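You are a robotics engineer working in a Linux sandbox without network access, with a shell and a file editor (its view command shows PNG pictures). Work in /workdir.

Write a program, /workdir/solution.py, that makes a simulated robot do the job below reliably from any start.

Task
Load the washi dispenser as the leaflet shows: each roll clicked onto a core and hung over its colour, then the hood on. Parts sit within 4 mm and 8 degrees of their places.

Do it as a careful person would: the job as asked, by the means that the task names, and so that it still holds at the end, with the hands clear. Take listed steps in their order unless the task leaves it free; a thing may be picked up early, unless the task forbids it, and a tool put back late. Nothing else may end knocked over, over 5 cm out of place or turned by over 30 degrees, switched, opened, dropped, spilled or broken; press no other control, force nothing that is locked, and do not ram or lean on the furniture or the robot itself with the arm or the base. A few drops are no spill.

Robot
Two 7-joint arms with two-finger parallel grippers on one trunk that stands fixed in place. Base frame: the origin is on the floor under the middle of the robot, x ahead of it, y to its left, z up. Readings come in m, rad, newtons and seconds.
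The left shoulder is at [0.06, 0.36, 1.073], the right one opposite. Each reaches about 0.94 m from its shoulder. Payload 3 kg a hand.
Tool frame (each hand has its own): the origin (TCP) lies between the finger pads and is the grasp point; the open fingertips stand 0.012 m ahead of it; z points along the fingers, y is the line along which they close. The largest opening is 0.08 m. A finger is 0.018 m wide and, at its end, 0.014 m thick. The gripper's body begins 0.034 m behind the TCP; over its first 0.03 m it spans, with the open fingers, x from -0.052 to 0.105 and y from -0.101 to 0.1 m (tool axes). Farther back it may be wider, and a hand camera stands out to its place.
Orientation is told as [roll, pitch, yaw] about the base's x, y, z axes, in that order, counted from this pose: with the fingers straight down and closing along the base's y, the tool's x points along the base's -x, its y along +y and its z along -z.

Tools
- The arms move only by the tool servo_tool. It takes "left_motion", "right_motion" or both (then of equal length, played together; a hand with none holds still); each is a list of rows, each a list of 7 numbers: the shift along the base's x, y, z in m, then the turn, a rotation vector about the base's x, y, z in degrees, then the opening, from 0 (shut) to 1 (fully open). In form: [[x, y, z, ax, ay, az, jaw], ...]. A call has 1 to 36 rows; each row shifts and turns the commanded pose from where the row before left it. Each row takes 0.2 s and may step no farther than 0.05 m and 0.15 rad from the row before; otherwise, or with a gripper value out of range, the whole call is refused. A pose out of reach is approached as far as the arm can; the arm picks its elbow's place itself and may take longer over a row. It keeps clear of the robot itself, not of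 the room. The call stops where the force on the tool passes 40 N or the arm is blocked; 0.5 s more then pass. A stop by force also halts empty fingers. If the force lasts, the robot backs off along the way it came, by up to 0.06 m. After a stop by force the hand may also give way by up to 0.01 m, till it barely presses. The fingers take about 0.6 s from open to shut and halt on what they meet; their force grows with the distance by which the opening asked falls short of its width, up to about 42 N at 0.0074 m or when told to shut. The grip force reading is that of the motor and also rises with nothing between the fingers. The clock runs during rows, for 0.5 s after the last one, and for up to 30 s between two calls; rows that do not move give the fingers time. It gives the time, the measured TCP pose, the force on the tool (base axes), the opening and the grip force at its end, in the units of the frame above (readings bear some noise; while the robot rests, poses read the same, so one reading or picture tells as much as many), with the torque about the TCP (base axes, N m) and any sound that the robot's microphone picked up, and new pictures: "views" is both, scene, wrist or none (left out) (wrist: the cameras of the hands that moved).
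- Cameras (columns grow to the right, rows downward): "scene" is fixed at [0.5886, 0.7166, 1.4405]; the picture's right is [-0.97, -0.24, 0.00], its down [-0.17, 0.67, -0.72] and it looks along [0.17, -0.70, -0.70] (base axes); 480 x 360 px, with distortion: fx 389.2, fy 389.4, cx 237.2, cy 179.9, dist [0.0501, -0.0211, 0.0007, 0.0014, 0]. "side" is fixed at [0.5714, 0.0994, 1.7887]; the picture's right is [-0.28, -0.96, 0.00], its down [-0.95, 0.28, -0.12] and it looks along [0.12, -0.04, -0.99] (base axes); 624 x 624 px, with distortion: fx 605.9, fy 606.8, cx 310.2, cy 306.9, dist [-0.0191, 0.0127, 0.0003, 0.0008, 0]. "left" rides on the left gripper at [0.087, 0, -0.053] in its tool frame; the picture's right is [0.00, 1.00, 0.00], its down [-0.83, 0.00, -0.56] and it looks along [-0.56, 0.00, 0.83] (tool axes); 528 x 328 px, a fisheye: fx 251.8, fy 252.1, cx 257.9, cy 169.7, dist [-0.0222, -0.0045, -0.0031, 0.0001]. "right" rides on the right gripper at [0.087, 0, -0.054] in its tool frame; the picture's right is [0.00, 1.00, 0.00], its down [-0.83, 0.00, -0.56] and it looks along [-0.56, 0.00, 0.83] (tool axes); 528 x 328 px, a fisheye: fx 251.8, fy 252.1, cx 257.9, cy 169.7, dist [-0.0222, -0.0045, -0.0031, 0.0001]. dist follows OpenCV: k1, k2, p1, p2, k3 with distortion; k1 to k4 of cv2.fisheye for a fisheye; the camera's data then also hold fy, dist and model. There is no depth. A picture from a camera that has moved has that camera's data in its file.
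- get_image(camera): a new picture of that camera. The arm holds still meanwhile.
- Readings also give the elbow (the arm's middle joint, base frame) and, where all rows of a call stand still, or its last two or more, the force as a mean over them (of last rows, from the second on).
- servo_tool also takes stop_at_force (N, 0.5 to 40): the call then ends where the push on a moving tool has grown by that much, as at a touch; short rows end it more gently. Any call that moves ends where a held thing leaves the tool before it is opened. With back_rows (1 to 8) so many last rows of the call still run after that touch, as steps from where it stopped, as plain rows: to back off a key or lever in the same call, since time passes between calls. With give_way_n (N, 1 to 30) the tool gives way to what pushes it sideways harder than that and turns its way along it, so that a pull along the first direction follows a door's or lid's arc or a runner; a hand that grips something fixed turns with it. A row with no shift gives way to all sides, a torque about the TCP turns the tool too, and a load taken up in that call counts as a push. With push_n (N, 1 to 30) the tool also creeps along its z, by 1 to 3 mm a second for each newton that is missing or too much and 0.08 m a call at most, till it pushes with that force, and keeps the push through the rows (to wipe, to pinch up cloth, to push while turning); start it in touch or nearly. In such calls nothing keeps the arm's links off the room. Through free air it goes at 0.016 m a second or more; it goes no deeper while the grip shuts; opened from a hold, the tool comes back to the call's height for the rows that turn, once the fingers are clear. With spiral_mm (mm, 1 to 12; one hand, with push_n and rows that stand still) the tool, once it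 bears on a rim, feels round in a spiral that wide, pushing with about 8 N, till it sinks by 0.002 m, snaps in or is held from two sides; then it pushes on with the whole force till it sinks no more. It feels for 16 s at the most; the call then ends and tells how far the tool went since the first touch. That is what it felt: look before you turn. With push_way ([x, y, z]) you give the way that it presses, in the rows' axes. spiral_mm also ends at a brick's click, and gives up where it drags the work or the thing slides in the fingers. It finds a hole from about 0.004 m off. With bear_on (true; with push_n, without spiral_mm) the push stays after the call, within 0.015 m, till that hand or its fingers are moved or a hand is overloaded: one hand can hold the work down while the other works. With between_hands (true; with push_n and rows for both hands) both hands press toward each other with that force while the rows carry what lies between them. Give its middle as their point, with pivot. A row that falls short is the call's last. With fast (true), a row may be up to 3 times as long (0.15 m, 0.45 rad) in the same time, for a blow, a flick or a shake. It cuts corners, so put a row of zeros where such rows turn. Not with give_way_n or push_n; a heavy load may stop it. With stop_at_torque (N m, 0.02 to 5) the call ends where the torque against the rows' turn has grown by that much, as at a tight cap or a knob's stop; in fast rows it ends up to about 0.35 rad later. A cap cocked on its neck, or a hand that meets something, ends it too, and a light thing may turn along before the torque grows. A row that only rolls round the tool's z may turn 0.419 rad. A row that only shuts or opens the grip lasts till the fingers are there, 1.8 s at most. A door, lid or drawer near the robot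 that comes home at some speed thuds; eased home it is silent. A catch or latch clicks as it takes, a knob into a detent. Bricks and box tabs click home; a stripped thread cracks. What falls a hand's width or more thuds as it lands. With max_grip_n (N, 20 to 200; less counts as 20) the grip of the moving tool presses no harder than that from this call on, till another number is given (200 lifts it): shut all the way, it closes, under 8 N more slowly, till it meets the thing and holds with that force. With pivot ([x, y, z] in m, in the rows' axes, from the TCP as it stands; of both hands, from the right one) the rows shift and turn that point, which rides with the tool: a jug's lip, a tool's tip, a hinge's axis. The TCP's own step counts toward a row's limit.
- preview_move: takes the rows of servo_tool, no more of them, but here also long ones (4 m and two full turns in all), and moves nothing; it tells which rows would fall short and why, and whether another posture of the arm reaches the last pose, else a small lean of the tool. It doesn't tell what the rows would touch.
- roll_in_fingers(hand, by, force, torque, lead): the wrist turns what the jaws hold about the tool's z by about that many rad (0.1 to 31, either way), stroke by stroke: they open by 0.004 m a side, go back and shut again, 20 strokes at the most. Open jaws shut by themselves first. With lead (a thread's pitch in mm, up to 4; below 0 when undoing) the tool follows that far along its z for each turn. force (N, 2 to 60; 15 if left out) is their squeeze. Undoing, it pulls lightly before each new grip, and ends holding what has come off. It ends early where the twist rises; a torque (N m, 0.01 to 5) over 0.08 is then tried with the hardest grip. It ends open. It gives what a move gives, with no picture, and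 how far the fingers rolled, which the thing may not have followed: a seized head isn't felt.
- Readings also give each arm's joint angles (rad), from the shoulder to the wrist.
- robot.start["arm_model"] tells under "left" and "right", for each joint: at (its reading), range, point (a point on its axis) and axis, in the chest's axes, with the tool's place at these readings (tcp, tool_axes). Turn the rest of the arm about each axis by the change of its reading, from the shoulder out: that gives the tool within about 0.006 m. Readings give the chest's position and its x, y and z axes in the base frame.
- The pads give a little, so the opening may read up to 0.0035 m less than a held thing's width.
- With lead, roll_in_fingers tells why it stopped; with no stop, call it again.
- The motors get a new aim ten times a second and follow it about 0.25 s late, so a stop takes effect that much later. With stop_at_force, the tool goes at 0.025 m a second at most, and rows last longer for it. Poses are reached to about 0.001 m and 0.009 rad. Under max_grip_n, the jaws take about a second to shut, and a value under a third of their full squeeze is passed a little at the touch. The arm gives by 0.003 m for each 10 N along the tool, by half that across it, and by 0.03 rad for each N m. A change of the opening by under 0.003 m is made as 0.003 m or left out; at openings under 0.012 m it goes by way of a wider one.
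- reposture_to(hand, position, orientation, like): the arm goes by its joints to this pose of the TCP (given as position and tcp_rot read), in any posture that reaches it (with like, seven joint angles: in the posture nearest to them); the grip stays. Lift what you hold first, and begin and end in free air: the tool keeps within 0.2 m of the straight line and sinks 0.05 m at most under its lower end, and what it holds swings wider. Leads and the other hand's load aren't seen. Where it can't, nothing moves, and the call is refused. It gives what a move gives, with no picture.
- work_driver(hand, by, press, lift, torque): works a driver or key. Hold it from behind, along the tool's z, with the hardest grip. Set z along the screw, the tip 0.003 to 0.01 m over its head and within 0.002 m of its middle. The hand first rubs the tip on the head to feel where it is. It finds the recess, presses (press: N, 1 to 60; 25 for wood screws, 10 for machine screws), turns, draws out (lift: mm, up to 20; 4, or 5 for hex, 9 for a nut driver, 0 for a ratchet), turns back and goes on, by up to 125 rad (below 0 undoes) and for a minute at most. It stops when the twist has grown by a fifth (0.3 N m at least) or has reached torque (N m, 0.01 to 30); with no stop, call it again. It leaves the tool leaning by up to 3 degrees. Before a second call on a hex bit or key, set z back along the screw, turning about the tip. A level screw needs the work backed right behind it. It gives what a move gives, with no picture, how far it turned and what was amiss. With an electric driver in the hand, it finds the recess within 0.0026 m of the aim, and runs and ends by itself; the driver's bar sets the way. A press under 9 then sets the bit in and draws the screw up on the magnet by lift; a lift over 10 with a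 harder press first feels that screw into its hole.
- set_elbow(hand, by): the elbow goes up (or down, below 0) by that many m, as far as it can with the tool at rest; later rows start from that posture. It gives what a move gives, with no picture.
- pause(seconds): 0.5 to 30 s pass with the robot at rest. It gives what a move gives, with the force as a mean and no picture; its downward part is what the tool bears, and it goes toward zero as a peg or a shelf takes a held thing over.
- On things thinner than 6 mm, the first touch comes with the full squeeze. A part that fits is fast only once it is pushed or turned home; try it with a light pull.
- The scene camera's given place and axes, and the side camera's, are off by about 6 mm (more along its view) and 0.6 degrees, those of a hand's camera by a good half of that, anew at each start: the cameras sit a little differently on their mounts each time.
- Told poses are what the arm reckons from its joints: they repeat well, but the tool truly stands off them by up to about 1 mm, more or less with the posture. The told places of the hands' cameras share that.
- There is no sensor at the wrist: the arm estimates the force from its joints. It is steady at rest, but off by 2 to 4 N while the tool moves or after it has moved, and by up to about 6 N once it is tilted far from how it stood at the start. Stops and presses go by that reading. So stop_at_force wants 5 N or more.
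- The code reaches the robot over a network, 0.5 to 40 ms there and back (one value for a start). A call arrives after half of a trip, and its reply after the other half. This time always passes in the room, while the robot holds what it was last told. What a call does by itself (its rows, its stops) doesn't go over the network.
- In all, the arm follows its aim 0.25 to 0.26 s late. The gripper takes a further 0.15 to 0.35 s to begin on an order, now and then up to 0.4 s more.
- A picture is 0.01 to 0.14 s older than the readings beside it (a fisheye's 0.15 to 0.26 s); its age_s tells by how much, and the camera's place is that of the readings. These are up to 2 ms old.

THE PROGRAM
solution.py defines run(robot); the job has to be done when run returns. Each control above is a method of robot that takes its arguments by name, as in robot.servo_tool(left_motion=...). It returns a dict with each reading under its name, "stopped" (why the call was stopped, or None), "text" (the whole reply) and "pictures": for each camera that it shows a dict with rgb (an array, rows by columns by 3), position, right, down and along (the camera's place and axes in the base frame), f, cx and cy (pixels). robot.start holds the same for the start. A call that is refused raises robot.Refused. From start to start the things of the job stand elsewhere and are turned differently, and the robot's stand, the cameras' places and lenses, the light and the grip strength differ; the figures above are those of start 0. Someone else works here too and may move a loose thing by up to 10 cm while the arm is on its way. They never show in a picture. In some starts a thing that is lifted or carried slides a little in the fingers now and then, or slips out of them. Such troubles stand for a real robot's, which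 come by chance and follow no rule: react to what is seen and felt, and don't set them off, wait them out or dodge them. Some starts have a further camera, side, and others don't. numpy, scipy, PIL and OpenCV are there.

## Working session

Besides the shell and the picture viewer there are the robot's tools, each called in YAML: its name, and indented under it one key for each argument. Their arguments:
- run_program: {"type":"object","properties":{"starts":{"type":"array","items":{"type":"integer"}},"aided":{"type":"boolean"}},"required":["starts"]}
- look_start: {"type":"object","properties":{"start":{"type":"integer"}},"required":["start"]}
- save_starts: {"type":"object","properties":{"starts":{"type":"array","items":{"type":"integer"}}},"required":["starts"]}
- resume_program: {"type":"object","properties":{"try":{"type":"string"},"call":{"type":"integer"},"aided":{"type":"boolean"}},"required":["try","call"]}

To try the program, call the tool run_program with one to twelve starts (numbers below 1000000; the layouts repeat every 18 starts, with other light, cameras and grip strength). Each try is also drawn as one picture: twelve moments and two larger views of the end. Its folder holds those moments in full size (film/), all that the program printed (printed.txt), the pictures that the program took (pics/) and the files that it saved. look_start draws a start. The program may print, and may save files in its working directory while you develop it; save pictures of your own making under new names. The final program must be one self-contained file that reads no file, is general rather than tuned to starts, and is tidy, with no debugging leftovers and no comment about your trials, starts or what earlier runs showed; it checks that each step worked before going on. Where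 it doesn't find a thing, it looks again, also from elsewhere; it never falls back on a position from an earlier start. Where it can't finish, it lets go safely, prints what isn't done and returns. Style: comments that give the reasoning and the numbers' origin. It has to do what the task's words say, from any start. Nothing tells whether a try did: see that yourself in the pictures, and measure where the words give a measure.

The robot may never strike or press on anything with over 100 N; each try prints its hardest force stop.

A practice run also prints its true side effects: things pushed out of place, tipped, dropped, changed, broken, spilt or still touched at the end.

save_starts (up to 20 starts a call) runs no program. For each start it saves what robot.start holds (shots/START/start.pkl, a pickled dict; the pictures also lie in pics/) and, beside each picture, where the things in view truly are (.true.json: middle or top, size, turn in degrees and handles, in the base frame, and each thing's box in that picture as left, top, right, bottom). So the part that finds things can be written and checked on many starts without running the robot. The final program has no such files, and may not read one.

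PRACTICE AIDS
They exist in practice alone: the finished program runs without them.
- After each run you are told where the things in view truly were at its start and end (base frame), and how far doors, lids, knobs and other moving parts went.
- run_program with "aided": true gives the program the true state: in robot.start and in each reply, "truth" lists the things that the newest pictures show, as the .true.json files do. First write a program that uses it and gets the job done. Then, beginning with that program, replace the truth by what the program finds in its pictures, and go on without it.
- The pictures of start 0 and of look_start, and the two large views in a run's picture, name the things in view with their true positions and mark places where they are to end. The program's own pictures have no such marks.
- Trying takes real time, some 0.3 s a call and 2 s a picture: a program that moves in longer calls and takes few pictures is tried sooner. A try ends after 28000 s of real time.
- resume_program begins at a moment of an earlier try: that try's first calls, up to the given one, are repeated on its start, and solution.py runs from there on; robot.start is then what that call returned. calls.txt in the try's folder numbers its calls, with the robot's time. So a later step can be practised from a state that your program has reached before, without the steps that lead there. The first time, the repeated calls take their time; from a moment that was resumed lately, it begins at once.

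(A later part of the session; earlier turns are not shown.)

```bash
cd /workdir && cat src/e_vision.py
```

```text
# ---------------------------------------------------------------------------------------------------------------------
# Pictures: what colour a pixel is, where an outline runs, and the pose that puts the outline there
# ---------------------------------------------------------------------------------------------------------------------
# log(R/G) and log(B/G) of the materials under white light, read from pictures of them. The hood's knob is "yellow".
CHROMA = {"white": (0, 0), "board": (-0.125, -0.06), "wood": (0.16, -0.345),
          "red": (0.68, -0.085), "orange": (0.42, -0.32), "yellow": (0.17, -0.68),
          "green": (-0.155, -0.29), "blue": (-0.305, 0.18), "purple": (0.245, 0.28)}


class View:
    """One picture of a hand camera."""

    def __init__(self, arm, picture):
        self.arm, self.tool, self.lens = arm, arm.pose, picture
        self.rgb = cv2.GaussianBlur(picture["rgb"].astype(np.float32), (0, 0), 0.6)
        # The lens lights a circle of 1.05 rad about its axis; within it, the fingers hide what lies behind them.
        self.clear = np.zeros(self.rgb.shape[:2], np.float32)
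        cv2.circle(self.clear, (round(picture["cx"]), round(picture["cy"])), round(0.99 * picture["f"]), 1, -1)
        self.clear[:2] = self.clear[-18:] = 0
        for side in (-1, 1):
            pad = grid((-10, 10), (-1, 18), (13.5, -14))
            link = grid((-14, 14), (14, 38), (-8, -36))
            for finger in (pad, link):
                self.cover(apply(self.tool, (finger * MM + arm.width / 2 * Y) * (1, side, 1)))
        self.balance()

    def cover(self, points):
        """Marks what these points surround as hidden."""
        cv2.fillConvexPoly(self.clear, cv2.convexHull(self.project(points).round().astype(np.int32)), 0)

    def balance(self):
        """Takes the camera's colour cast out. `shares` then tells how well each pixel fits each material."""
        log = np.log(self.rgb * self.arm.gains + 4)
        chroma = log[..., ::2] - log[..., 1:2]
        fits = []
        for own in np.float32(list(CHROMA.values())):
            # Glare pales a colour and shade deepens it, by about a third; its hue stays.
            depth = np.clip(chroma @ own / (own @ own + 1e-9), 0.72, 1.8)
            fits.append(np.exp(-np.sum((chroma - depth[..., None] * own) ** 2, axis=-1) / (2 * 0.06 ** 2)))
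        self.shares = dict(zip(CHROMA, fits / (np.sum(fits, axis=0) + 0.01)))

    @property
    def camera(self):
        return self.tool @ self.arm.mount

    def project(self, points, camera=None):
        """The pixels of points, by OpenCV's fisheye model."""
        camera = self.camera if camera is None else camera
        local = (points - camera[:3, 3]) @ camera[:3, :3]
        off_axis = np.hypot(local[..., 0], local[..., 1]) + 1e-12
        theta = np.minimum(np.arctan2(off_axis, local[..., 2]), 1.5)
        scale = theta * np.polyval([*self.lens["dist"][::-1], 1], theta ** 2) / off_axis
        return local[..., :2] * scale[..., None] * (self.lens["f"], self.lens["fy"]) + (self.lens["cx"], self.lens["cy"])

    @staticmethod
    def read(layer, pixels):
        """The values of a picture-sized layer at the pixels (at least two axes of them); 0 outside."""
        where = pixels.reshape(len(pixels), -1, 2).astype(np.float32)
        return cv2.remap(layer, where, None, cv2.INTER_LINEAR).reshape(pixels.shape[:-1] + layer.shape[2:])

    def shows(self, points, blocks=()):
        """Which of the points are in the picture and behind neither the hand nor any of the blocks."""
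        shown = self.read(self.clear, self.project(points)[None])[0] > 0.99
        if blocks:
            sight = unit(self.camera[:3, 3] - points)[:, None] * np.arange(2, 90, 4)[:, None] * MM
            shown &= clearance(points[:, None] + sight, blocks) > 0
        return shown

    def scale(self, point):
        """The length that one pixel spans at the point."""
        return np.linalg.norm(point - self.camera[:3, 3]) / self.lens["f"]


@dataclass
class Part:
    """A convex part of a thing. Its outline has the material on one side and something else on the other."""
    corners: np.ndarray
    material: str
    side: int = 1               # 1: the material lies inside the outline, -1: outside
    faces: int = 0              # 1 or -1: seen only from the side of the thing's +z or -z
    skirt: float = 0.0          # a side wall this high lies under it, whose foot could be taken for the outline

    def outline(self, eye, spacing):
        """Points on the outline as seen from `eye`, the way along it and the way toward the material."""
        rays = self.corners - eye
        frame = around(eye, unit(rays).mean(axis=0))
        local = rays @ frame[:3, :3]
        ring = self.corners[cv2.convexHull(np.float32(1e3 * local[:, :2] / local[:, 2:]), returnPoints=False).ravel()]
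        steps = np.roll(ring, -1, axis=0) - ring
        ends = np.cumsum(np.linalg.norm(steps, axis=1))
        count = int(np.clip(ends[-1] / spacing, 12, 200))
        at = (np.arange(count) + 0.5) * ends[-1] / count
        index = np.searchsorted(ends, at)
        along = unit(steps[index])
        points = ring[index] + steps[index] - along * (ends[index] - at)[:, None]
        return points, along, self.side * unit(np.cross(points - eye, along))


def outlines(parts, view, pose, spacing):
    """(part, points, along, inward) in the base frame for the parts that face the camera; `spacing` in pixels."""
    eye = (view.camera[:3, 3] - pose[:3, 3]) @ pose[:3, :3]
    for part in parts:
        if part.faces * (eye[2] - part.corners[0, 2]) >= 0:
            points, along, inward = part.outline(eye, spacing * view.scale(pose[:3, 3]))
            yield part, apply(pose, points), along @ pose[:3, :3].T, inward @ pose[:3, :3].T


def scan(parts, views, poses, shifts, gap):
    """Tries each pose at each shift. Returns the mean contrast across the outlines and the pose where it is highest.

    The two sides of an outline are read `gap` away from it, so that is how finely the tries have to be spaced.
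    """
    scores = np.zeros((len(poses), len(shifts)))
    for score, pose in zip(scores, poses):
        count = 0
        for view in views:
            for part, points, _, inward in outlines(parts, view, pose, 9):
                inner, outer = (view.project(points + side * gap * inward + shifts[:, None]) for side in (1, -1))
                share = view.shares[part.material]
                score += np.sum((view.read(share, inner) - view.read(share, outer)) * view.read(view.clear, outer), axis=1)
                count += len(points)
        score /= count
    pose, offset = np.unravel_index(scores.argmax(), scores.shape)
    return scores.max(), shift(shifts[offset]) @ poses[pose]


@dataclass
class Edges:
    """Where one view shows the outline of a thing: each point of the thing lies on a line normal . pixel = level."""
    view: View
    points: np.ndarray      # in the thing's frame
    normals: np.ndarray
    levels: np.ndarray
    shown: int              # how many points of the outline were in sight, found or not ...
    total: int              # ... and how many it has

    def misses(self, pose, camera=None):
        return np.sum(self.view.project(apply(pose, self.points), camera) * self.normals, axis=1) - self.levels


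def find_edges(parts, view, pose, reach, blocks):
    """Looks across the outline, `reach` pixels either way, for the sharpest change of colour where the material ends."""
    across = np.arange(-reach - 2, reach + 2.1, 0.5)
    found, shown, total = [np.empty((0, 6))], 0, 0
    for part, points, along, inward in outlines(parts, view, pose, 3.5):
        plain = part.skirt * inward[:, 2] < 0.6 * view.scale(pose[:3, 3])
        total += plain.sum()
        usable = plain & view.shows(points, blocks)
        points, along, inward = points[usable], along[usable], inward[usable]
        if not len(points):
            continue
        shown += len(points)
        pixels = view.project(points)
        tangents = unit(view.project(points + 1e-4 * along) - pixels)
        normals = tangents[:, ::-1] * (1, -1)
        normals *= np.sign(np.sum(normals * (view.project(points + 1e-4 * inward) - pixels), axis=1))[:, None]
        strip = (pixels[:, None, None] + normals[:, None, None] * across[:, None, None]
                 + tangents[:, None, None] * np.array([[-1.2], [0], [1.2]]))
        colour, share = (view.read(layer, strip).mean(axis=2) for layer in (view.rgb, view.shares[part.material]))
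        change = np.linalg.norm(colour[:, 4:-2] - colour[:, 2:-4], axis=-1)     # one sample more than `ends` each way
        ends = np.clip(share[:, 8:] - share[:, :-8], 0, 0.6)
        peaks = (change[:, 1:-1] >= change[:, :-2]) & (change[:, 1:-1] > change[:, 2:])
        rating = peaks * (ends > 0.2) * ends * change[:, 1:-1] * np.exp(-0.5 * (across[4:-4] / reach) ** 2)
        rows = np.flatnonzero(rating.max(axis=1) > 0)
        best = rating[rows].argmax(axis=1)
        before, peak, after = (change[rows, best + step] for step in range(3))
        offset = across[best + 4] + 0.25 * (before - after) / (before - 2 * peak + after)   # the top of a parabola
        found.append(np.column_stack([(points[rows] - pose[:3, 3]) @ pose[:3, :3], normals[rows],
                                      np.sum(pixels[rows] * normals[rows], axis=1) + offset]))
    found = np.vstack(found)
    return Edges(view, found[:, :3], found[:, 3:5], found[:, 5], shown, total)


def nudge(change):
    """A small motion: a shift in m and a rotation vector in degrees."""
    pose = shift(change[:3])
    pose[:3, :3] = cv2.Rodrigues(np.radians(change[3:]))[0]
    return pose


def settle(misses, values, tolerance):
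    """Gauss-Newton steps toward values that make the misses (pixels) small. Each value is in units of its own prior
    spread about 0; a miss counts less and less past `tolerance`, as it is then likely another thing's edge."""
    for _ in range(3):
        now = misses(values)
        slopes = np.array([misses(values + step) - now for step in 1e-3 * np.eye(len(values))]) / 1e-3
        weighted = slopes / (tolerance ** 2 + now ** 2 + now ** 4 / (4 * tolerance ** 2))
        values = values - np.linalg.solve(weighted @ slopes.T + np.eye(len(values)), weighted @ now + values)
    return values


@dataclass
class Sighting:
    pose: np.ndarray
    agreement: float        # the share of the outline in sight that was found where the pose has it
    sight: float            # the share of the outline that was in sight


def fit(parts, views, guess, spread, blocks=(), reaches=(4, 3, 2, 1.5), finder=find_edges):
    """Refines a pose. `spread` says how far it may be off along (mm) and about (degrees) each of its own axes."""
    spread = np.multiply(spread, (MM, MM, MM, 1, 1, 1))
    values = np.zeros(6)

    def misses(trial):
        return np.concatenate([each.misses(guess @ nudge(trial * spread)) for each in edges])

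    for reach in reaches:
        edges = [finder(parts, view, guess @ nudge(values * spread), reach, blocks) for view in views]
        values = settle(misses, values, 0.4 * reach)
    shown = sum(each.shown for each in edges)
    return Sighting(guess @ nudge(values * spread), np.sum(np.abs(misses(values)) < 1.2) / max(shown, 1),
                    shown / sum(each.total for each in edges))
```

```bash
cd /workdir && cat src/f_eyes.py src/g_job.py
```

```text
# ---------------------------------------------------------------------------------------------------------------------
# Finding the things
# ---------------------------------------------------------------------------------------------------------------------
def drum(radius, *heights):
    return np.vstack([circle(radius, z, 48) for z in heights])


def span(half, step):
    """Values about `step` apart from -half to half, 0 among them."""
    return np.linspace(-half, half, 2 * round(half / step) + 1)


BOARD_PARTS = [Part(grid(np.array([-1, 1]) * BOARD_HALF[0], np.array([-1, 1]) * BOARD_HALF[1], (0, -BOARD_THICK)), "wood", -1)]
DISPENSER_PARTS = [Part(grid((-PLATE[0], PLATE[0]), (-PLATE[1], PLATE[1]), PLATE[2:]), "wood", skirt=PLATE[2])] + [
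    Part(grid((-PATCH_HALF, PATCH_HALF), (-PATCH_HALF, PATCH_HALF), (0,)) + (PATCH_X, y, PLINTH[2]), colour)
    for colour, y in zip(COLOURS, BAY_Y)]
CORE_PARTS = [Part(drum(HUB_R, -ROLL_HALF, HUB_TOP), "white"), Part(drum(FLANGE_R, FLANGE_Z, -ROLL_HALF), "white")]


def roll_parts(roll):
    flange = drum(FLANGE_R, -ROLL_HALF, FLANGE_Z) if roll.cored else drum(CARD_R, -ROLL_HALF)
    return [Part(drum(ROLL_R, -ROLL_HALF, ROLL_HALF), roll.colour),
            Part(drum(CARD_R, ROLL_HALF), roll.colour, side=-1, faces=1), Part(flange, roll.colour, side=-1, faces=-1)]


def nearest(views, point, count):
    """The views that show the point largest."""
    ring = circle(15 * MM, 0, 6) + point
    return sorted((view for view in views if view.shows(ring).mean() > 0.6), key=lambda view: view.scale(point))[:count]


class Eyes:
    """Keeps the scene up to date from the hand cameras' pictures."""

    def __init__(self, robot, arms, scene):
        self.robot, self.arms, self.scene = robot, arms, scene

    def find_board(self, views):
        """The board is the rectangle of its size that has wood all round it. Its colour sets the white balance."""
        middle = shift((0.6, 0.0, 0.75))
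        shifts = grid(span(0.27, 0.012), span(0.24, 0.012), span(0.09, 0.03))
        _, pose = scan(BOARD_PARTS, views, [middle], shifts, 14 * MM)
        turns = [pose @ spin(Z, yaw) for yaw in span(12, 1.5)]
        _, pose = scan(BOARD_PARTS, views, turns, grid(*[span(0.02, 0.005)] * 3), 7 * MM)
        for view in views:
            points = apply(pose, grid(span(0.9 * BOARD_HALF[0], 0.01), span(0.9 * BOARD_HALF[1], 0.01), (0,)))
            seen = np.median(view.read(view.rgb, view.project(points[view.shows(points)])[None])[0], axis=0)
            view.arm.gains = np.float32(np.exp(np.insert(CHROMA["board"], 1, 0)) * seen[1] / seen)
            view.balance()
        found = fit(BOARD_PARTS, views, pose, (10, 10, 10, 0, 0, 2))
        self.scene.board = found.pose
        return found

    def peaks(self, views, material, height, radius, count, on_board=False):
        """Where, at that height over board or table, the views agree most on a patch of the material of that size."""
        step = 4 * MM
        xs, ys = span(0.28, step), span(0.58, step)
        points = apply(self.scene.board, grid(xs, ys, (0,))).reshape(len(xs), len(ys), 3)
        floor = self.scene.floor_height(points)
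        points[..., 2] = floor + height
        votes, weights = 0, 0
        for view in views:
            pixels = view.project(points)
            rays = view.camera[:3, 3] - points
            weight = view.read(view.clear, pixels) * np.abs(unit(rays)[..., 2] * 0.3 / np.linalg.norm(rays, axis=-1)) ** 3
            votes, weights = votes + weight * view.read(view.shares[material], pixels), weights + weight
        votes = votes / (weights + 0.01) * (floor == self.scene.board[2, 3] if on_board else 1)
        away = np.hypot(*np.meshgrid(*[span(1.5 * radius, step)] * 2)) / radius
        middle, rim = 1.0 * (away < 1), 1.0 * (abs(away - 1.25) < 0.25)
        votes = cv2.filter2D(votes, -1, middle / middle.sum() - rim / rim.sum())
        tops = (votes == cv2.dilate(votes, np.ones((11, 11)))) & (votes > 0.03)
        return points[tops][np.argsort(-votes[tops])[:count]]

    def find_dispenser(self, views):
        for point in self.peaks(views, "wood", PLATE[2], PLATE[1], 1, on_board=True):
            place = shift(point - self.scene.board[:3, 3] - PLATE[2] * Z) @ self.scene.board
            turns = [place @ spin(Z, half + yaw) for half in (0, 180) for yaw in span(40, 4)]
            near = sorted(views, key=lambda view: view.scale(point))[:4]
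            return scan(DISPENSER_PARTS, near, turns, grid(span(0.03, 0.005), span(0.04, 0.005), (0,)), 5 * MM)

    def calibrate(self, views, guess):
        """Finds how the cameras truly sit on the hands, from views of the dispenser with the hands turned and leaned."""
        own = [UPRIGHTS(guess)]
        edges = []
        for view in views:
            _, pose = scan(DISPENSER_PARTS, [view], [guess], grid(span(0.012, 0.002), span(0.012, 0.002), (0,)), 2.5 * MM)
            found = fit(DISPENSER_PARTS, [view], pose, (3, 3, 5, 1, 1, 2), [UPRIGHTS(pose)])
            if found.agreement > 0.4 and found.sight > 0.3:
                edges.append(find_edges(DISPENSER_PARTS, view, found.pose, 1.5, [UPRIGHTS(found.pose)]))
        told = [arm.mount for arm in self.arms]
        spreads = np.array([(5, 5, 5, 0, 0, 2)] + [(3, 3, 3, 0.4, 0.4, 0.4)] * 2 + [TOOLN] * len(edges))
        spreads = spreads * (MM, MM, MM, 1, 1, 1)

        def misses(values):
            dispenser, *others = (nudge(each) for each in values.reshape(-1, 6) * spreads)
            mounts = {arm: mount @ change for arm, mount, change in zip(self.arms, told, others)}
            return np.concatenate([each.misses(guess @ dispenser, each.view.tool @ error @ mounts[each.view.arm])
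                                   for each, error in zip(edges, others[2:])])

        values = np.zeros(spreads.size)
        for tolerance in (10, 3, TOL):
            values = settle(misses, values, tolerance)
        self.debug=(misses(values),values.reshape(-1, 6) * spreads,edges)
        dispenser, *others = (nudge(each) for each in values.reshape(-1, 6) * spreads)
        for arm, mount, change in zip(self.arms, told, others):
            arm.mount = mount @ change
        self.scene.dispenser = guess @ dispenser

    def find_cores(self, views):
        found = []
        for point in self.peaks(views, "white", SEAT_Z + HUB_TOP, FLANGE_R + 2 * MM, 12, on_board=True):
            near = nearest(views, point, 3)
            _, pose = scan(CORE_PARTS, near, [shift(point - HUB_TOP * Z)], grid(*[span(0.012, 0.002)] * 2, (0,)), 2 * MM)
            found.append(fit(CORE_PARTS, near, pose, (3, 3, 0.3, 0, 0, 0)))
        return found

    def roll_at(self, roll, views, point, tilts):
        parts = roll_parts(roll)
        poses = [upright(point, azimuth, tilt) for tilt in tilts
                 for azimuth in np.linspace(0, 360, 1 + round(16 * np.sin(np.radians(tilt))), endpoint=False)]
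        floor = self.scene.floor_height(point)
        poses = [raised(pose, floor - apply(pose, roll.outline())[:, 2].min()) for pose in poses]
        score, pose = scan(parts, views, poses, grid(*[span(0.018, 0.003)] * 2, (0,)), 2.5 * MM)
        found = fit(parts, views, pose, (5, 5, 5, 12, 12, 0), self.scene.screens(roll), (6, 4, 3, 2, 1.5))
        found.score=score
        return found

    def roll_near(self, roll, view, guess):
        parts = roll_parts(roll)
        score, pose = scan(parts, [view], [guess], grid(*[span(0.016, 0.002)] * 2, (0,)), 2 * MM)
        found = fit(parts, [view], pose, (3, 3, 3, 5, 5, 0), self.scene.screens(roll))
        found.score=score
        return found

    def roll_in_hand(self, roll, view, guess):
        parts = roll_parts(roll)
        axis = unit(guess[:3, 2] * (1, 0, 1))
        guess = view.tool @ shift(guess[:3, 3] * (1, 0, 1)) @ spin(Y, np.degrees(np.arctan2(axis[0], axis[2])))
        shifts = grid(span(0.014, 0.002), (0,), span(0.014, 0.002)) @ view.tool[:3, :3].T
        score, pose = scan(parts, [view], [guess @ spin(Y, turn) for turn in span(30, 6)], shifts, 1.5 * MM)
        found = fit(parts, [view], pose, (3, 0.5, 3, 2, 6, 0), (), (6, 4, 3, 2, 1.5))
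        found.score=score
        return found

TOOLN=(0.4, 0.4, 0.4, 0.08, 0.08, 0.08); TOL=0.8
def UPRIGHTS(pose): return block(pose, UPRIGHT[0], 3 * BAY_PITCH + UPRIGHT[1], UPRIGHT[2])
# ---------------------------------------------------------------------------------------------------------------------
# The job
# ---------------------------------------------------------------------------------------------------------------------
# Angles between the fingers and a thing's axis, and what each costs. A lean buys reach but leaves less pad on the rim.
FROM_ABOVE = {0: 0, -12: 0.6, 12: 0.6, -24: 1.6, 24: 1.6, -33: 3}
ACROSS = {side * (90 + lean): cost for side in (-1, 1) for lean, cost in ((0, 0), (-10, 1), (10, 1), (-20, 3), (20, 3))}
HALF_WAY = {-45: 0, -38: 1, 45: 1.5, 54: 1.5, -54: 1.5, -135: 1, -126: 1.5, 135: 1, 126: 1.5, -90: 3, 90: 3}
CARRY_STEP = 30 * MM        # 0.15 m/s with something in the hand


def aligned(frame, position, axis):
    """The frame moved to the position and tipped, by the least turn, so that its z is the axis."""
    hinge = np.cross(frame[:3, 2], axis)
    frame = spin(hinge / (np.linalg.norm(hinge) + 1e-12), angle(frame[:3, 2], axis)) @ frame
    frame[:3, 3] = position
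    return frame


class Job:
    def __init__(self, robot):
        self.robot = robot
        self.arms = [Arm(robot, "left"), Arm(robot, "right")]
        self.scene = Scene()
        self.eyes = Eyes(robot, self.arms, self.scene)
        self.planner = Planner(self.arms, self.scene)

    def do(self):
        self.survey()
        for roll in self.scene.rolls:
            self.load(roll)
        self.cover()

    # -- getting about --------------------------------------------------------------------------------------------

    def travel(self, arm, goal, q_goal, onward=()):
        """Brings the empty hand to the goal, in a posture from which it can go on through the stops `onward`."""
        self.park(self.planner.other(arm))
        stops = self.planner.free_way(arm, goal, q_goal, onward)
        if stops is None:
            # A move by the joints may sink 0.05 m, so both its ends lie that much over the tallest thing.
            height = self.scene.board[2, 3] + 0.19
            start, end = (raised(pose, max(0, height - pose[2, 3])) for pose in (arm.aim, goal))
            arm.move(start)
            arm.reposture(end, arm.chain.follow(q_goal, way(goal, [end]))[0][-1])
            stops = [goal]
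        return arm.move(*stops)

    def park(self, arm):
        if distance(arm.aim, PARKED[arm.side]) > 0.02:
            arm.move(raised(arm.aim, max(0, self.scene.board[2, 3] + 0.19 - arm.aim[2, 3])))
            arm.reposture(PARKED[arm.side], self.planner.parked[arm])

    def look(self, arm, point, yaw=0, lean=0, reach=0.2):
        """A view of the point from the given side; None if the arm has no pose for it."""
        cost, tool, q = self.planner.viewpoint(arm, point, yaw, lean, reach)
        if np.isfinite(cost) and self.travel(arm, tool, q):
            return self.eyes.view(arm)

    def survey(self):
        overview = []
        for arm, y in zip(self.arms, (0.2, -0.2)):
            arm.jaws(FULL_OPENING)
            arm.move(shift((0.5, y, 1.12)) @ spin(Y, 15) @ DOWN)
        overview = [self.eyes.view(arm) for arm in self.arms]
        self.eyes.find_board(overview)
        views = []
        for arm, side, places in zip(self.arms, (1, -1), ((0.26, 0.04), (-0.38, -0.17))):
            for y in places:
                views.append(self.look(arm, apply(self.scene.board, np.array([[0.045, y, 0]]))[0], 0, 15, 0.3))
            for yaw, lean in ((30, 35), (-10, -22), (-70, -10), (-90, 30)):
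                views.append(self.look(arm, self.scene.board[:3, 3], side * yaw, lean, 0.22))
        self.eyes.find_all([view for view in views if view])

    # -- the steps that every move of a thing shares --------------------------------------------------------------

    def pick(self, thing, plan):
        """Takes the thing after a last look. Returns False, with the hand empty and clear, if that failed."""
        arm = plan.arm
        hover = raised(plan.take, HOVER)
        q_hover = arm.chain.follow(plan.q, way(plan.take, [hover]))[0][-1]
        arm.opening = thing.opening
        if not self.travel(arm, hover, q_hover, [plan.take] + plan.stops()):
            return False
        planned = thing.pose
        if not self.eyes.confirm(thing, self.eyes.view(arm)):
            thing.pose = None
            return False
        if distance(planned, thing.pose) > 6 * MM or angle(planned[:3, 2], thing.pose[:3, 2]) > 8:
            return False
        take = aligned(planned, thing.pose[:3, 3], thing.pose[:3, 2]) @ plan.grip
        if arm.move(raised(take, 25 * MM)) and not arm.feel(take, 12):
            arm.jaws(0)
            if abs(arm.width - thing.width) < 5 * MM:
                plan.grip = np.linalg.inv(thing.pose) @ arm.pose
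                return True
            arm.jaws(thing.opening)
        arm.move(hover)
        return False

    def carry(self, thing, plan):
        """Brings the held thing over its place and sees how it sits. Returns the view and its pose in the tool frame."""
        arm = plan.arm
        arm.move(*plan.stops()[:2], raised(plan.put, thing.hover), step=CARRY_STEP)
        view = self.eyes.view(arm)
        held = self.eyes.in_hand(thing, view, np.linalg.inv(plan.grip))
        return view, held

    @staticmethod
    def tool_for(plan, held, target):
        """The tool pose that puts a roll, as it sits in the hand, on the target."""
        return aligned(plan.put @ held, target[:3, 3], target[:3, 2]) @ np.linalg.inv(held)

    def release(self, thing, arm, pose):
        arm.jaws(thing.opening)
        thing.pose = pose
        arm.move(raised(arm.aim, HOVER))

    # -- the rolls ------------------------------------------------------------------------------------------------

    def load(self, roll):
        for _ in range(12):
            if roll.hung:
                return
            if not roll.cored:
                self.give_core(roll)
            elif not self.hang(roll):
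                self.stand(roll)
        raise Unfinished(f"the {roll.name} is not hung")

    def give_core(self, roll):
        """Clicks the roll onto a core, or first hands it over to the arm that reaches the cores."""
        cores = self.scene.cores
        costs = []
        for i, core in enumerate(cores):
            self.scene.cores = cores[:i] + cores[i + 1:]
            costs.append(self.planner.ease(roll, [core], HALF_WAY)[0])
        index = int(np.argmin(costs))
        core = cores[index]
        self.scene.cores = cores[:index] + cores[index + 1:]
        plan = self.planner.plan(roll, FROM_ABOVE, [(0, core)])
        pressers = [arm for arm in self.arms if self.planner.ease(roll, [core], {0: 0}, [arm])[0] < 3]
        self.scene.cores = cores
        if plan is None or plan.cost > 6:
            spots = [(cost, shift(spot + ROLL_HALF * Z)) for cost, spot in
                     self.scene.free_spots(roll, roll.pose[:3, 3], 45 * MM)]
            relay = self.planner.plan(roll, FROM_ABOVE, spots,
                                      lambda frames: 2 * self.planner.ease(roll, frames, {0: 0}, pressers))
            if relay:
                return self.set_down(roll, relay)
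        if plan is None:
            raise Unfinished(f"the {roll.name} is out of reach")
        self.press(roll, plan, index)

    def press(self, roll, plan, index):
        arm = plan.arm
        if not self.pick(roll, plan):
            return
        view, held = self.carry(roll, plan)
        core = self.eyes.core(view, self.scene.cores[index])
        seat = self.tool_for(plan, held, core)
        arm.move(raised(seat, 22 * MM))
        arm.feel(raised(seat, -4 * MM), 8)
        heard = arm.text
        arm.feel(raised(seat, -17 * MM), 28)
        heard += arm.text
        arm.play(way(arm.aim, [seat]))
        roll.cored = True
        del self.scene.cores[index]
        self.release(roll, arm, core)

    def set_down(self, roll, plan):
        arm = plan.arm
        if not self.pick(roll, plan):
            return
        view, held = self.carry(roll, plan)
        put = self.tool_for(plan, held, plan.target)
        arm.move(raised(put, 8 * MM))
        arm.feel(raised(put, -4 * MM), 5)
        self.release(roll, arm, plan.target)

    def stand(self, roll):
        bay = self.scene.bay(roll)
        targets = [(cost + abs(yaw) / 45, shift(spot + ROLL_R * Z - bay[:3, 3]) @ shift(bay[:3, 3]) @ spin(Z, yaw)
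                    @ shift(-bay[:3, 3]) @ bay)
                   for cost, spot in self.scene.free_spots(roll, bay[:3, 3], 40 * MM) for yaw in range(-135, 181, 45)]
        plan = self.planner.plan(roll, HALF_WAY, targets, lambda frames: self.planner.ease(roll, frames, ACROSS))
        if plan is None:
            raise Unfinished(f"the {roll.name} cannot be stood up")
        self.set_down(roll, plan)

    def hang(self, roll):
        plan = self.planner.plan(roll, ACROSS, [(0, self.scene.bay(roll))])
        if plan is None:
            return False
        arm = plan.arm
        if not self.pick(roll, plan):
            return True
        view, held = self.carry(roll, plan)
        bay = self.scene.bay(roll)
        put = self.tool_for(plan, held, bay)
        arm.move(raised(put, 36 * MM))
        arm.feel(raised(put, -3 * MM), 5)
        self.release(roll, arm, bay)
        roll.hung = True
        self.eyes.confirm(roll, self.eyes.view(arm))
        return True

    # -- the hood -------------------------------------------------------------------------------------------------

    def cover(self):
        hood = self.scene.hood
        for _ in range(4):
            plan = self.planner.plan(hood, FROM_ABOVE, [(0, self.scene.hood_seat())])
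            if plan is None:
                raise Unfinished("the hood is out of reach")
            arm = plan.arm
            for yaw in (-35, 35):
                self.look(arm, hood.pose[:3, 3] - 0.04 * Z, yaw, 0, 0.2)
            if not self.pick(hood, plan):
                continue
            view, held = self.carry(hood, plan)
            seat = self.scene.hood_seat()
            seat = min((seat, seat @ spin(Z, 180)), key=lambda each: angle(each[:3, 1], (plan.put @ held)[:3, 1]))
            put = seat @ np.linalg.inv(held)
            arm.move(raised(put, hood.hover))
            self.eyes.view(arm)
            arm.feel(raised(put, 15 * MM), 6)
            self.eyes.view(arm)
            arm.feel(raised(put, -3 * MM), 6)
            self.release(hood, arm, seat)
            self.eyes.view(arm)
            for yaw in (-35, 35):
                self.look(arm, hood.pose[:3, 3] - 0.04 * Z, yaw, 0, 0.2)
            self.park(arm)
            return


def run(robot):
    job = Job(robot)
    try:
        job.do()
    except Unfinished as reason:
        print("Not done:", reason)
```

```bash
cd /workdir && cat dev/vis.py dev/eyes_true.py dev/log.py dev/collect.py; cat v/t2.py; cat v/t.py; ls runs; ls v | head -80
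```

```text
import sys,glob,pickle,json,os,time
for _f in ('a_head','b_arm','c_things','d_plan','e_vision','f_eyes'):
    if os.path.exists(f'src/{_f}.py'): exec(compile(open(f'src/{_f}.py').read(),f'src/{_f}.py','exec'))
np.set_printoptions(suppress=True,linewidth=200)
def load(f): return pickle.load(open(f,'rb'))
def told(p):
    T=shift(p['position']); T[:3,:3]=Rotation.from_matrix(np.transpose([p['right'],p['down'],p['along']])).as_matrix(); return T
class FArm:
    def __init__(s,side): s.side=side; s.mount=None; s.gains=np.ones(3,np.float32)
def mkview(d,arms):
    a=arms[d['cam']]; a.pose=d['tool']; a.width=d['width']
    if a.mount is None: a.mount=np.linalg.inv(a.pose)@told(d['pic'])
    v=View(a,d['pic']); v.d=d; return v
def truth(d,name):
    t=[t for t in d['truth'] if t['name'].startswith(name)]
    return t[0] if t else None
def canvas(v,sc=2):
    im=v.lens['rgb'][...,::-1].copy(); im[v.clear<0.5]=(im[v.clear<0.5]*0.6+(60,0,60)).astype(np.uint8)
    return cv2.resize(im,None,fx=sc,fy=sc,interpolation=cv2.INTER_CUBIC)
def dots(im,px,col,sc=2,r=1):
    for p in px: cv2.circle(im,(int((p[0]+.5)*sc*8-4),int((p[1]+.5)*sc*8-4)),r*8,col,-1,cv2.LINE_AA,3)
def draw(im,v,parts,pose,sc=2,blocks=()):
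    for part,P,_,inw in outlines(parts,v,pose,3.5):
        s=v.shows(P,blocks); dots(im,v.project(P[s]),(255,0,255),sc); dots(im,v.project(P[~s]),(0,0,0),sc)
def sheet(ims,cols,out='v/m.png'):
    H=max(i.shape[0] for i in ims); W=max(i.shape[1] for i in ims)
    ims=[np.pad(i,((0,H-i.shape[0]),(0,W-i.shape[1]),(0,0))) for i in ims]
    while len(ims)%cols: ims.append(ims[0]*0)
    cv2.imwrite(out,np.vstack([np.hstack(ims[i:i+cols]) for i in range(0,len(ims),cols)]))
PAL=dict(white=(255,255,255),board=(60,70,60),wood=(70,110,140),red=(0,0,255),orange=(0,140,255),yellow=(0,255,255),green=(0,220,0),blue=(255,140,0),purple=(220,0,180))
def classes(v): return sum(v.shares[k][...,None]*np.array(c) for k,c in PAL.items()).clip(0,255).astype(np.uint8)
RUNS=[r for r in sorted(glob.glob('runs/006_*')+glob.glob('runs/009_*')) if len(glob.glob(r+'/v*.pkl'))>10]
def begin(run):
    arms={s:FArm(s) for s in('left','right')}; D=[load(f) for f in sorted(glob.glob(f'{run}/v*.pkl'))]
    eyes=Eyes(None,list(arms.values()),Scene()); over=[mkview(d,arms) for d in D[:2]]
    f=eyes.find_board(over); return arms,D,eyes,over,f
def first(D,name): return [truth(d,name) for d in D if truth(d,name)][0]
def yawof(T): return np.degrees(np.arctan2(-T[0,1],T[1,1]))
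def ready(run):
    """calibrated arms and scene; views made afresh"""
    c=f'v/cal_{run[5:]}.pkl'
    if os.path.exists(c):
        arms={s:FArm(s) for s in('left','right')}; D=[load(f) for f in sorted(glob.glob(f'{run}/v*.pkl'))]
        eyes=Eyes(None,list(arms.values()),Scene()); m,g,eyes.scene.board,eyes.scene.dispenser=load(c)
        for s in arms: arms[s].mount=m[s]; arms[s].gains=g[s]
    else:
        arms,D,eyes,over,f=begin(run); V=[mkview(d,arms) for d in D[2:] if 'survey' in d['tag']]
        s,g=eyes.find_dispenser(V); eyes.calibrate(V,g); sc=eyes.scene
        sc.board=fit(BOARD_PARTS,over,raised(sc.board,sc.dispenser[2,3]-sc.board[2,3]),(5,5,0,0,0,1),reaches=(6,4,2)).pose
        pickle.dump(({s:a.mount for s,a in arms.items()},{s:a.gains for s,a in arms.items()},sc.board,sc.dispenser),open(c,'wb'))
    return arms,D,eyes
import pickle, time
NOMINAL=np.eye(4); NOMINAL[:3,:3]=np.array([[0,1,0],[-0.8268,0,-0.5625],[-0.5625,0,0.8268]]).T; NOMINAL[:3,3]=(0.0867,0,-0.0534)
class Eyes:
    def __init__(s,robot,arms,scene):
        s.robot,s.arms,s.scene=robot,arms,scene; s.n=0; s.known={}; s.cores=[]
        for a in arms: a.mount=NOMINAL
        s.note(robot.start['truth'])
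    def note(s,truth):
        for t in truth:
            if t['name']=='tape core':
                if abs(t['centre'][2]-0.79)<0.0015 and not any(np.linalg.norm(np.subtract(c,t['centre']))<0.01 for c in s.cores): s.cores.append(t['centre']); print('core',t['centre'])
                continue
            o=s.known.get(t['name'])
            if o and np.linalg.norm(np.subtract(o['centre'],t['centre']))>0.0025: print('   truth',t['name'],o['centre'],'->',t['centre'],t['yaw'],t['tilt'])
            s.known[t['name']]=t
    def view(s,arm):
        import inspect
        o=s.robot.get_image(camera=arm.side); s.n+=1
        tag='_'.join(f.function for f in inspect.stack()[1:4] if f.function not in('do','load','run','<listcomp>'))
        cur=[r for r in s.scene.rolls if not r.hung]
        print('view',s.n,tag,arm.side,arm.pose[:3,3].round(4),'w',arm.width)
        if o.get('pictures'): pickle.dump(dict(pic=o['pictures'][arm.side],cam=arm.side,tool=arm.pose,width=arm.width,truth=o.get('truth'),tag=tag,colour=cur[0].colour if cur else 'hood',
           rolls={r.colour:(r.pose,r.cored,r.hung) for r in s.scene.rolls}),open(f'v{s.n:03d}.pkl','wb'))
        s.note(o['truth']); s.seen={t['name'] for t in o['truth']}
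        return s.n
    def find_board(s,views):
        c=s.known['loading board']['centre']; s.scene.board=shift((c[0],c[1],0.749))
    def true_pose(s,thing,guess=None):
        if thing.name=='hood':
            t=s.known['dust hood']; R=spin(Z,t['yaw']-90)
            if t['tilt']>2 and guess is None: R=R@spin(Y,t['tilt']*np.sign(R[0,0])*np.sign(t['centre'][0]-s.scene.board[0,3]))
            return shift(t['centre'])@R@shift((0,0,0.033))
        t=s.known[thing.colour+' washi roll']
        if guess is not None: return aligned(guess,t['centre'],guess[:3,2])
        return upright(t['centre'],0 if t['centre'][0]>s.scene.board[0,3] else 180,t['tilt'])
    def find_all(s,views):
        t=s.known['washi dispenser']; s.scene.dispenser=shift((*t['centre'][:2],0.749))@spin(Z,t['yaw']+90)
        s.scene.posts=[shift(c) for c in s.cores]; s.scene.cores=list(s.scene.posts)
        for r in s.scene.rolls+[s.scene.hood]: r.pose=s.true_pose(r)
    def confirm(s,thing,view):
        thing.pose=s.true_pose(thing,None if thing.name=='hood' else thing.pose)
        t=s.known['washi dispenser']; s.scene.dispenser=shift((*t['centre'][:2],0.749))@spin(Z,t['yaw']+90)
        for r in s.scene.rolls:
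            if r is not thing and not r.cored: r.pose=s.true_pose(r)
        if thing.name!='hood': s.scene.hood.pose=s.true_pose(s.scene.hood)
        return True
    def in_hand(s,thing,view,guess):
        arm=[a for a in s.arms if a.opening==0][0]
        p=s.true_pose(thing,arm.pose@guess)
        if distance(p,arm.pose@guess)>0.02: raise Unfinished('slipped '+thing.name)
        print('   in hand, off by',((p-arm.pose@guess)[:3,3]*1000).round(1))
        return np.linalg.inv(arm.pose)@p
    def core(s,view,core): return core
# ---- development logging
def _wrap():
    import time
    t0=time.time()
    play=Arm.play
    def logged(self,poses,**k):
        aim=poses[-1]; r=play(self,poses,**k)
        x=[l for l in self.text.split('\n') if l and not l.startswith(('left_','right_','chest','time','stops so far'))]
        err=(self.pose-aim)[:3,3]*1000
        if x or k or np.abs(err).max()>2 or len(poses)==1: print('     play',self.side,len(poses),k or '','aim',aim[:3,3].round(4),'err',err.round(1),'F',self.force,'w',self.width,[l[:90] for l in x] or '')
        return r
    Arm.play=logged
    rep=Arm.reposture
    def rep2(self,goal,like):
        rep(self,goal,like); print('     reposture',self.side,goal[:3,3].round(3),'dq',np.abs(self.q-like).max().round(2),self.stopped or '')
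    Arm.reposture=rep2
    plan=Planner.plan
    def plan2(self,thing,leans,targets,then=None):
        import inspect
        t=time.process_time(); p=plan(self,thing,leans,targets,then)
        f=lambda T:'(%.3f %.3f %.3f yaw %.0f th %.0f sl %.0f)'%(*T[:3,3],np.degrees(np.arctan2(-T[0,1],T[1,1])),np.degrees(np.arcsin(T[2,0])),np.degrees(np.arcsin(T[2,1])))
        print('PLAN',inspect.stack()[1].function,thing.name,'%.1fs'%(time.process_time()-t),'none' if p is None else f'{p.arm.side} cost {p.cost:.1f} {f(p.take)} -> {f(p.put)} h {p.height:.3f}')
        return p
    Planner.plan=plan2
_wrap()
def _do(self):
    self.survey()
    hood=self.scene.hood
    plan = self.planner.plan(hood, FROM_ABOVE, [(0, self.scene.hood_seat())])
    arm=plan.arm
    for yaw,lean in ((-35,0),(35,0),(0,30)):
        self.look(arm, hood.pose[:3, 3] - 0.04 * Z, yaw, lean, 0.22)
    hover = raised(plan.take, HOVER); arm.opening=hood.opening
    self.travel(arm, hover, arm.chain.follow(plan.q, way(plan.take, [hover]))[0][-1]); self.eyes.view(arm)
    if self.pick(hood,plan):
        arm.move(*plan.stops()[:2], raised(plan.put, hood.hover), step=CARRY_STEP); self.eyes.view(arm)
Job.do=_do
import builtins
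def print(*a): builtins.print(*a,file=open('log.txt','a'))
exec(open('dev/vis.py').read())
for k in sys.argv[1:]: exec(k)
R={}; ims=[]
for run in RUNS[:6]:
    arms,D,eyes=ready(run); sc=eyes.scene; b=np.array([*first(D,'loading')['centre'][:2],0.749])
    for i,d in enumerate(D):
        tag=d['tag']
        if 'survey' in tag or 'cover' in tag: continue
        col=d['colour'] if tag!='hang' else COLOURS[(COLOURS+('hood',)).index(d['colour'])-1]
        for r in sc.rolls: r.pose,r.cored,r.hung=d['rolls'][r.colour]
        roll=sc.rolls[COLOURS.index(col)]; T=truth(d,col); v=mkview(d,arms)
        if T is None: continue
        if tag.startswith('carry'):
            if d['width']<0.03: continue
            take=D[i-1]['tool']; g=np.linalg.inv(raised(take,-HOVER))@roll.pose
            f=eyes.roll_in_hand(roll,v,g); e=(f.pose[:3,3]-T['centre'])@v.tool[:3,:3]*1000
        else:
            f=eyes.roll_near(roll,v,roll.pose); e=(f.pose[:3,3]-T['centre'])@v.tool[:3,:3]*1000
        tilt=angle(f.pose[:3,2],Z); R.setdefault(tag,[]).append([*e,min(tilt,180-tilt)-min(T['tilt'],180-T['tilt']),f.score,f.agreement,f.sight])
        if np.abs(e).max()>2 or f.agreement<0.6: print(run[5:],i+1,tag,col,np.round(R[tag][-1],2))
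        if run==RUNS[2] and col in('red','green') or run==RUNS[5] and col=='yellow':
            im=canvas(v,3); draw(im,v,roll_parts(roll),f.pose,3,sc.screens(roll) if not tag.startswith('carry') else ()); p=(v.project(f.pose[:3,3])*3).astype(int); p=np.clip(p,(180,150),(1400,834)); ims.append(im[p[1]-150:p[1]+150,p[0]-180:p[0]+180])
for k,v in R.items(): print(k,len(v),'\n   ',np.mean(v,0).round(2),'\n   ',np.std(v,0).round(2))
sheet(ims,5)
exec(open('dev/vis.py').read())
ER=[];n=0;worst=[];false=[]
for run in RUNS:
    arms,D,eyes=ready(run); b=np.array([*first(D,'loading')['centre'][:2],0.749]); t=time.time()
    V=[mkview(d,arms) for d in D if 'survey' in d['tag']]
    print(run[5:],((eyes.peaks(V,'wood',PLATE[2],PLATE[1],1,True)-b)*1000).round(0),[round(f.agreement,2) for f in eyes.find_cores(V)][5:8],end=' ')
    for roll in eyes.scene.rolls:
        T=first(D,roll.colour); ok=0
        for i,p in enumerate(eyes.peaks(V,roll.colour,10*MM,27*MM,4)):
            near=nearest(V,p,3)
            if not near: continue
            f=eyes.roll_at(roll,near,p,(0,)); e=(f.pose[:3,3]-T['centre'])*1000; good=np.linalg.norm(e)<8
            if good: ok=1; ER.append([*e,angle(f.pose[:3,2],Z)-T['tilt'],i,np.linalg.norm(p-T['centre'])*1000]); worst.append((round(f.agreement,2),round(f.score,2)))
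            else: false.append((round(f.agreement,2),round(f.score,2)))
        if not ok: print('MISSED',roll.colour,end=' ')
    print()
print('rolls',len(ER),np.mean(ER,0).round(2),np.std(ER,0).round(2),np.max(np.abs(ER),0).round(1)); print(np.array(sorted(worst)[:6]).tolist(),np.sort(np.array(worst)[:,1])[:5],np.array(sorted(false)[-6:]).tolist(),np.sort(np.array(false)[:,1])[-5:])
002_start0
003_start0
004_start0
005_start0
005_start15
006_start0
006_start1
006_start2
006_start3
006_start4
006_start5
007_start0
008_start0
009_start24
009_start25
009_start26
009_start27
009_start28
009_start29
009_start30
009_start31
009_start32
009_start33
009_start34
009_start35
a.png
a.txt
aided_skeleton.py
all.txt
b.png
b.txt
c.png
cal_006_start0.pkl
cal_006_start1.pkl
cal_006_start2.pkl
cal_006_start3.pkl
cal_006_start4.pkl
cal_006_start5.pkl
cal_009_start24.pkl
cal_009_start25.pkl
cal_009_start26.pkl
cal_009_start27.pkl
cal_009_start28.pkl
cal_009_start29.pkl
cal_009_start30.pkl
cal_009_start31.pkl
cal_009_start33.pkl
cal_009_start34.pkl
cal_009_start35.pkl
col.pkl
m.png
m0.png
m1.png
m2.png
mocksol.py
o1.txt
o2.txt
p0.txt
p1.txt
p2.txt
p3.txt
p4.txt
p5.txt
t.py
t2.py
```

```bash
cd /workdir && export OMP_NUM_THREADS=1 OPENBLAS_NUM_THREADS=1 && python v/t2.py 2>&1 | tail -70
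```

```text
006_start1 30 carry_set_down_stand yellow [-0.39  0.49 -2.54 -6.89  0.42  0.37  0.69]
006_start1 31 pick_hang yellow [ 2.63  0.65 -0.84 -0.74  0.65  0.7   1.  ]
006_start1 32 carry_hang yellow [ 2.36  0.31 -0.69 -1.91  0.57  0.97  0.59]
006_start1 35 carry_press_give_core green [-4.6   0.11  2.7   2.71  0.43  0.49  0.76]
006_start2 13 pick_press_give_core red [ 0.42  0.61 -2.23  0.25  0.99  0.98  1.  ]
006_start2 16 carry_set_down_stand red [ 1.18 -0.1  -1.66 -0.23  0.46  0.45  0.7 ]
006_start2 20 pick_press_give_core orange [ 0.55  0.28 -2.28  0.13  0.99  0.98  1.  ]
006_start2 23 carry_set_down_stand orange [ 1.23 -0.31 -2.84 -0.11  0.45  0.43  0.67]
006_start2 27 pick_press_give_core yellow [-0.04  0.46 -2.08  0.47  0.95  0.98  1.  ]
006_start2 30 carry_set_down_stand yellow [ 1.65 -0.45 -2.46 -0.17  0.4   0.43  0.67]
006_start2 34 pick_press_give_core green [ 21.22 -29.23 -10.33   0.61   0.86   0.94   1.  ]
006_start2 35 pick_press_give_core green [ 1.03 -0.24 -2.46  0.62  0.92  0.97  1.  ]
006_start2 36 pick_press_give_core green [ 0.59  0.04 -2.21  0.66  0.89  0.99  1.  ]
006_start2 37 carry_press_give_core green [ 1.38  0.7  -0.41  8.81  0.45  0.4   0.74]
006_start2 39 carry_set_down_stand green [ 1.46 -0.63 -1.69 -0.46  0.45  0.46  0.7 ]
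006_start2 41 carry_hang green [ 1.24  0.1  -2.37 -1.93  0.56  0.96  0.52]
006_start2 43 pick_press_give_core blue [ 0.61  0.3  -2.39  0.38  0.95  0.97  1.  ]
006_start2 46 carry_set_down_stand blue [ 0.9  -0.14 -2.29 -0.16  0.42  0.48  0.71]
006_start2 50 pick_press_give_core purple [ 0.48  0.14 -2.05  0.35  0.91  0.93  1.  ]
006_start2 51 carry_press_give_core purple [-1.61  0.7   1.95  9.04  0.49  0.38  0.74]
006_start2 53 carry_set_down_stand purple [ 1.3  -0.07 -1.92 -0.33  0.46  0.46  0.7 ]
006_start2 55 carry_hang purple [ 0.6  -0.11 -2.25 -1.37  0.58  0.98  0.53]
006_start3 16 carry_set_down_stand red [ 0.58  0.46 -1.11 -0.07  0.44  0.46  0.72]
006_start3 20 pick_press_give_core orange [ 0.36 -0.06 -2.15  0.14  0.97  0.98  1.  ]
006_start4 16 carry_set_down_stand red [-11.6   -0.32   2.69 -10.22   0.27   0.27   0.72]
006_start4 20 pick_press_give_core orange [ 0.41 -0.17 -2.21  0.1   0.99  1.    1.  ]
006_start4 23 carry_set_down_stand orange [ -4.39  -0.14  -2.03 -11.46   0.28   0.63   0.34]
006_start4 27 pick_set_down_give_core yellow [ 0.23 -0.1  -2.3   0.12  0.89  0.96  1.  ]
006_start4 29 pick_press_give_core yellow [ 0.05  0.69 -2.05  0.21  0.96  1.    1.  ]
006_start4 32 carry_set_down_stand yellow [-0.44 -0.41 -3.08 -3.91  0.41  0.41  0.68]
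006_start4 36 pick_set_down_give_core green [ 0.38  0.26 -2.22  0.11  0.91  0.96  1.  ]
006_start4 41 carry_set_down_stand green [ -7.47  -0.26  -2.54 -14.32   0.29   0.58   0.3 ]
006_start4 45 pick_set_down_give_core blue [ 0.9   0.06 -2.16  0.17  0.95  0.93  1.  ]
006_start4 47 pick_press_give_core blue [-0.12 -0.02 -2.36  0.08  0.92  1.    1.  ]
006_start4 50 carry_set_down_stand blue [-8.67  0.1   3.42 -3.01  0.27  0.27  0.71]
006_start4 59 carry_set_down_stand purple [ 0.88  0.43 -2.01 -0.49  0.45  0.48  0.73]
006_start5 16 carry_set_down_stand red [-0.01  0.8  -1.71 -5.49  0.42  0.38  0.71]
006_start5 21 carry_press_give_core orange [-2.4   0.86  1.71  1.33  0.72  0.83  0.73]
006_start5 23 carry_set_down_stand orange [ 1.21  0.55 -0.14 -0.41  0.46  0.46  0.72]
006_start5 30 carry_set_down_stand yellow [ 0.53  0.54 -2.31 -6.14  0.33  0.36  0.67]
006_start5 37 carry_set_down_stand green [ 1.09  1.11 -1.42 -4.09  0.43  0.41  0.71]
006_start5 44 carry_set_down_stand blue [ 0.98  1.18 -0.37 -0.26  0.43  0.42  0.71]
006_start5 51 carry_set_down_stand purple [ 1.92  1.53 -0.06 -0.63  0.47  0.45  0.72]
pick_set_down_give_core 6 
    [ 0.17  0.39 -2.14  0.17  0.93  0.96  1.  ] 
    [0.45 0.34 0.11 0.06 0.04 0.02 0.  ]
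carry_set_down_give_core 5 
    [-0.88  0.43 -0.74  0.85  0.62  0.79  0.7 ] 
    [0.28 0.47 0.55 0.19 0.08 0.14 0.01]
pick_press_give_core 27 
    [ 1.29 -0.7  -2.11  0.34  0.95  0.97  1.  ] 
    [3.94 5.61 1.68 0.21 0.04 0.03 0.  ]
carry_press_give_core 24 
    [-1.22  0.38  0.09  1.55  0.63  0.79  0.71] 
    [0.98 0.44 0.95 2.28 0.09 0.16 0.03]
pick_set_down_stand 24 
    [ 0.39  0.39 -1.07  0.35  0.7   0.88  1.  ] 
    [0.29 0.41 0.64 0.17 0.05 0.03 0.  ]
carry_set_down_stand 23 
    [-0.85  0.15 -1.43 -3.79  0.4   0.43  0.66] 
    [3.63 0.59 1.69 4.28 0.07 0.08 0.11]
pick_hang 23 
    [ 0.85  0.53 -1.01 -0.3   0.75  0.84  1.  ] 
    [0.54 0.45 0.54 0.29 0.09 0.07 0.  ]
carry_hang 23 
    [ 0.75  0.47 -1.11 -1.19  0.57  0.99  0.54] 
    [0.69 0.44 0.69 0.49 0.03 0.01 0.05]
hang 23 
    [ 0.54  0.44 -1.11 -0.47  0.63  0.92  0.61] 
    [0.54 0.45 0.56 0.36 0.04 0.06 0.1 ]
```

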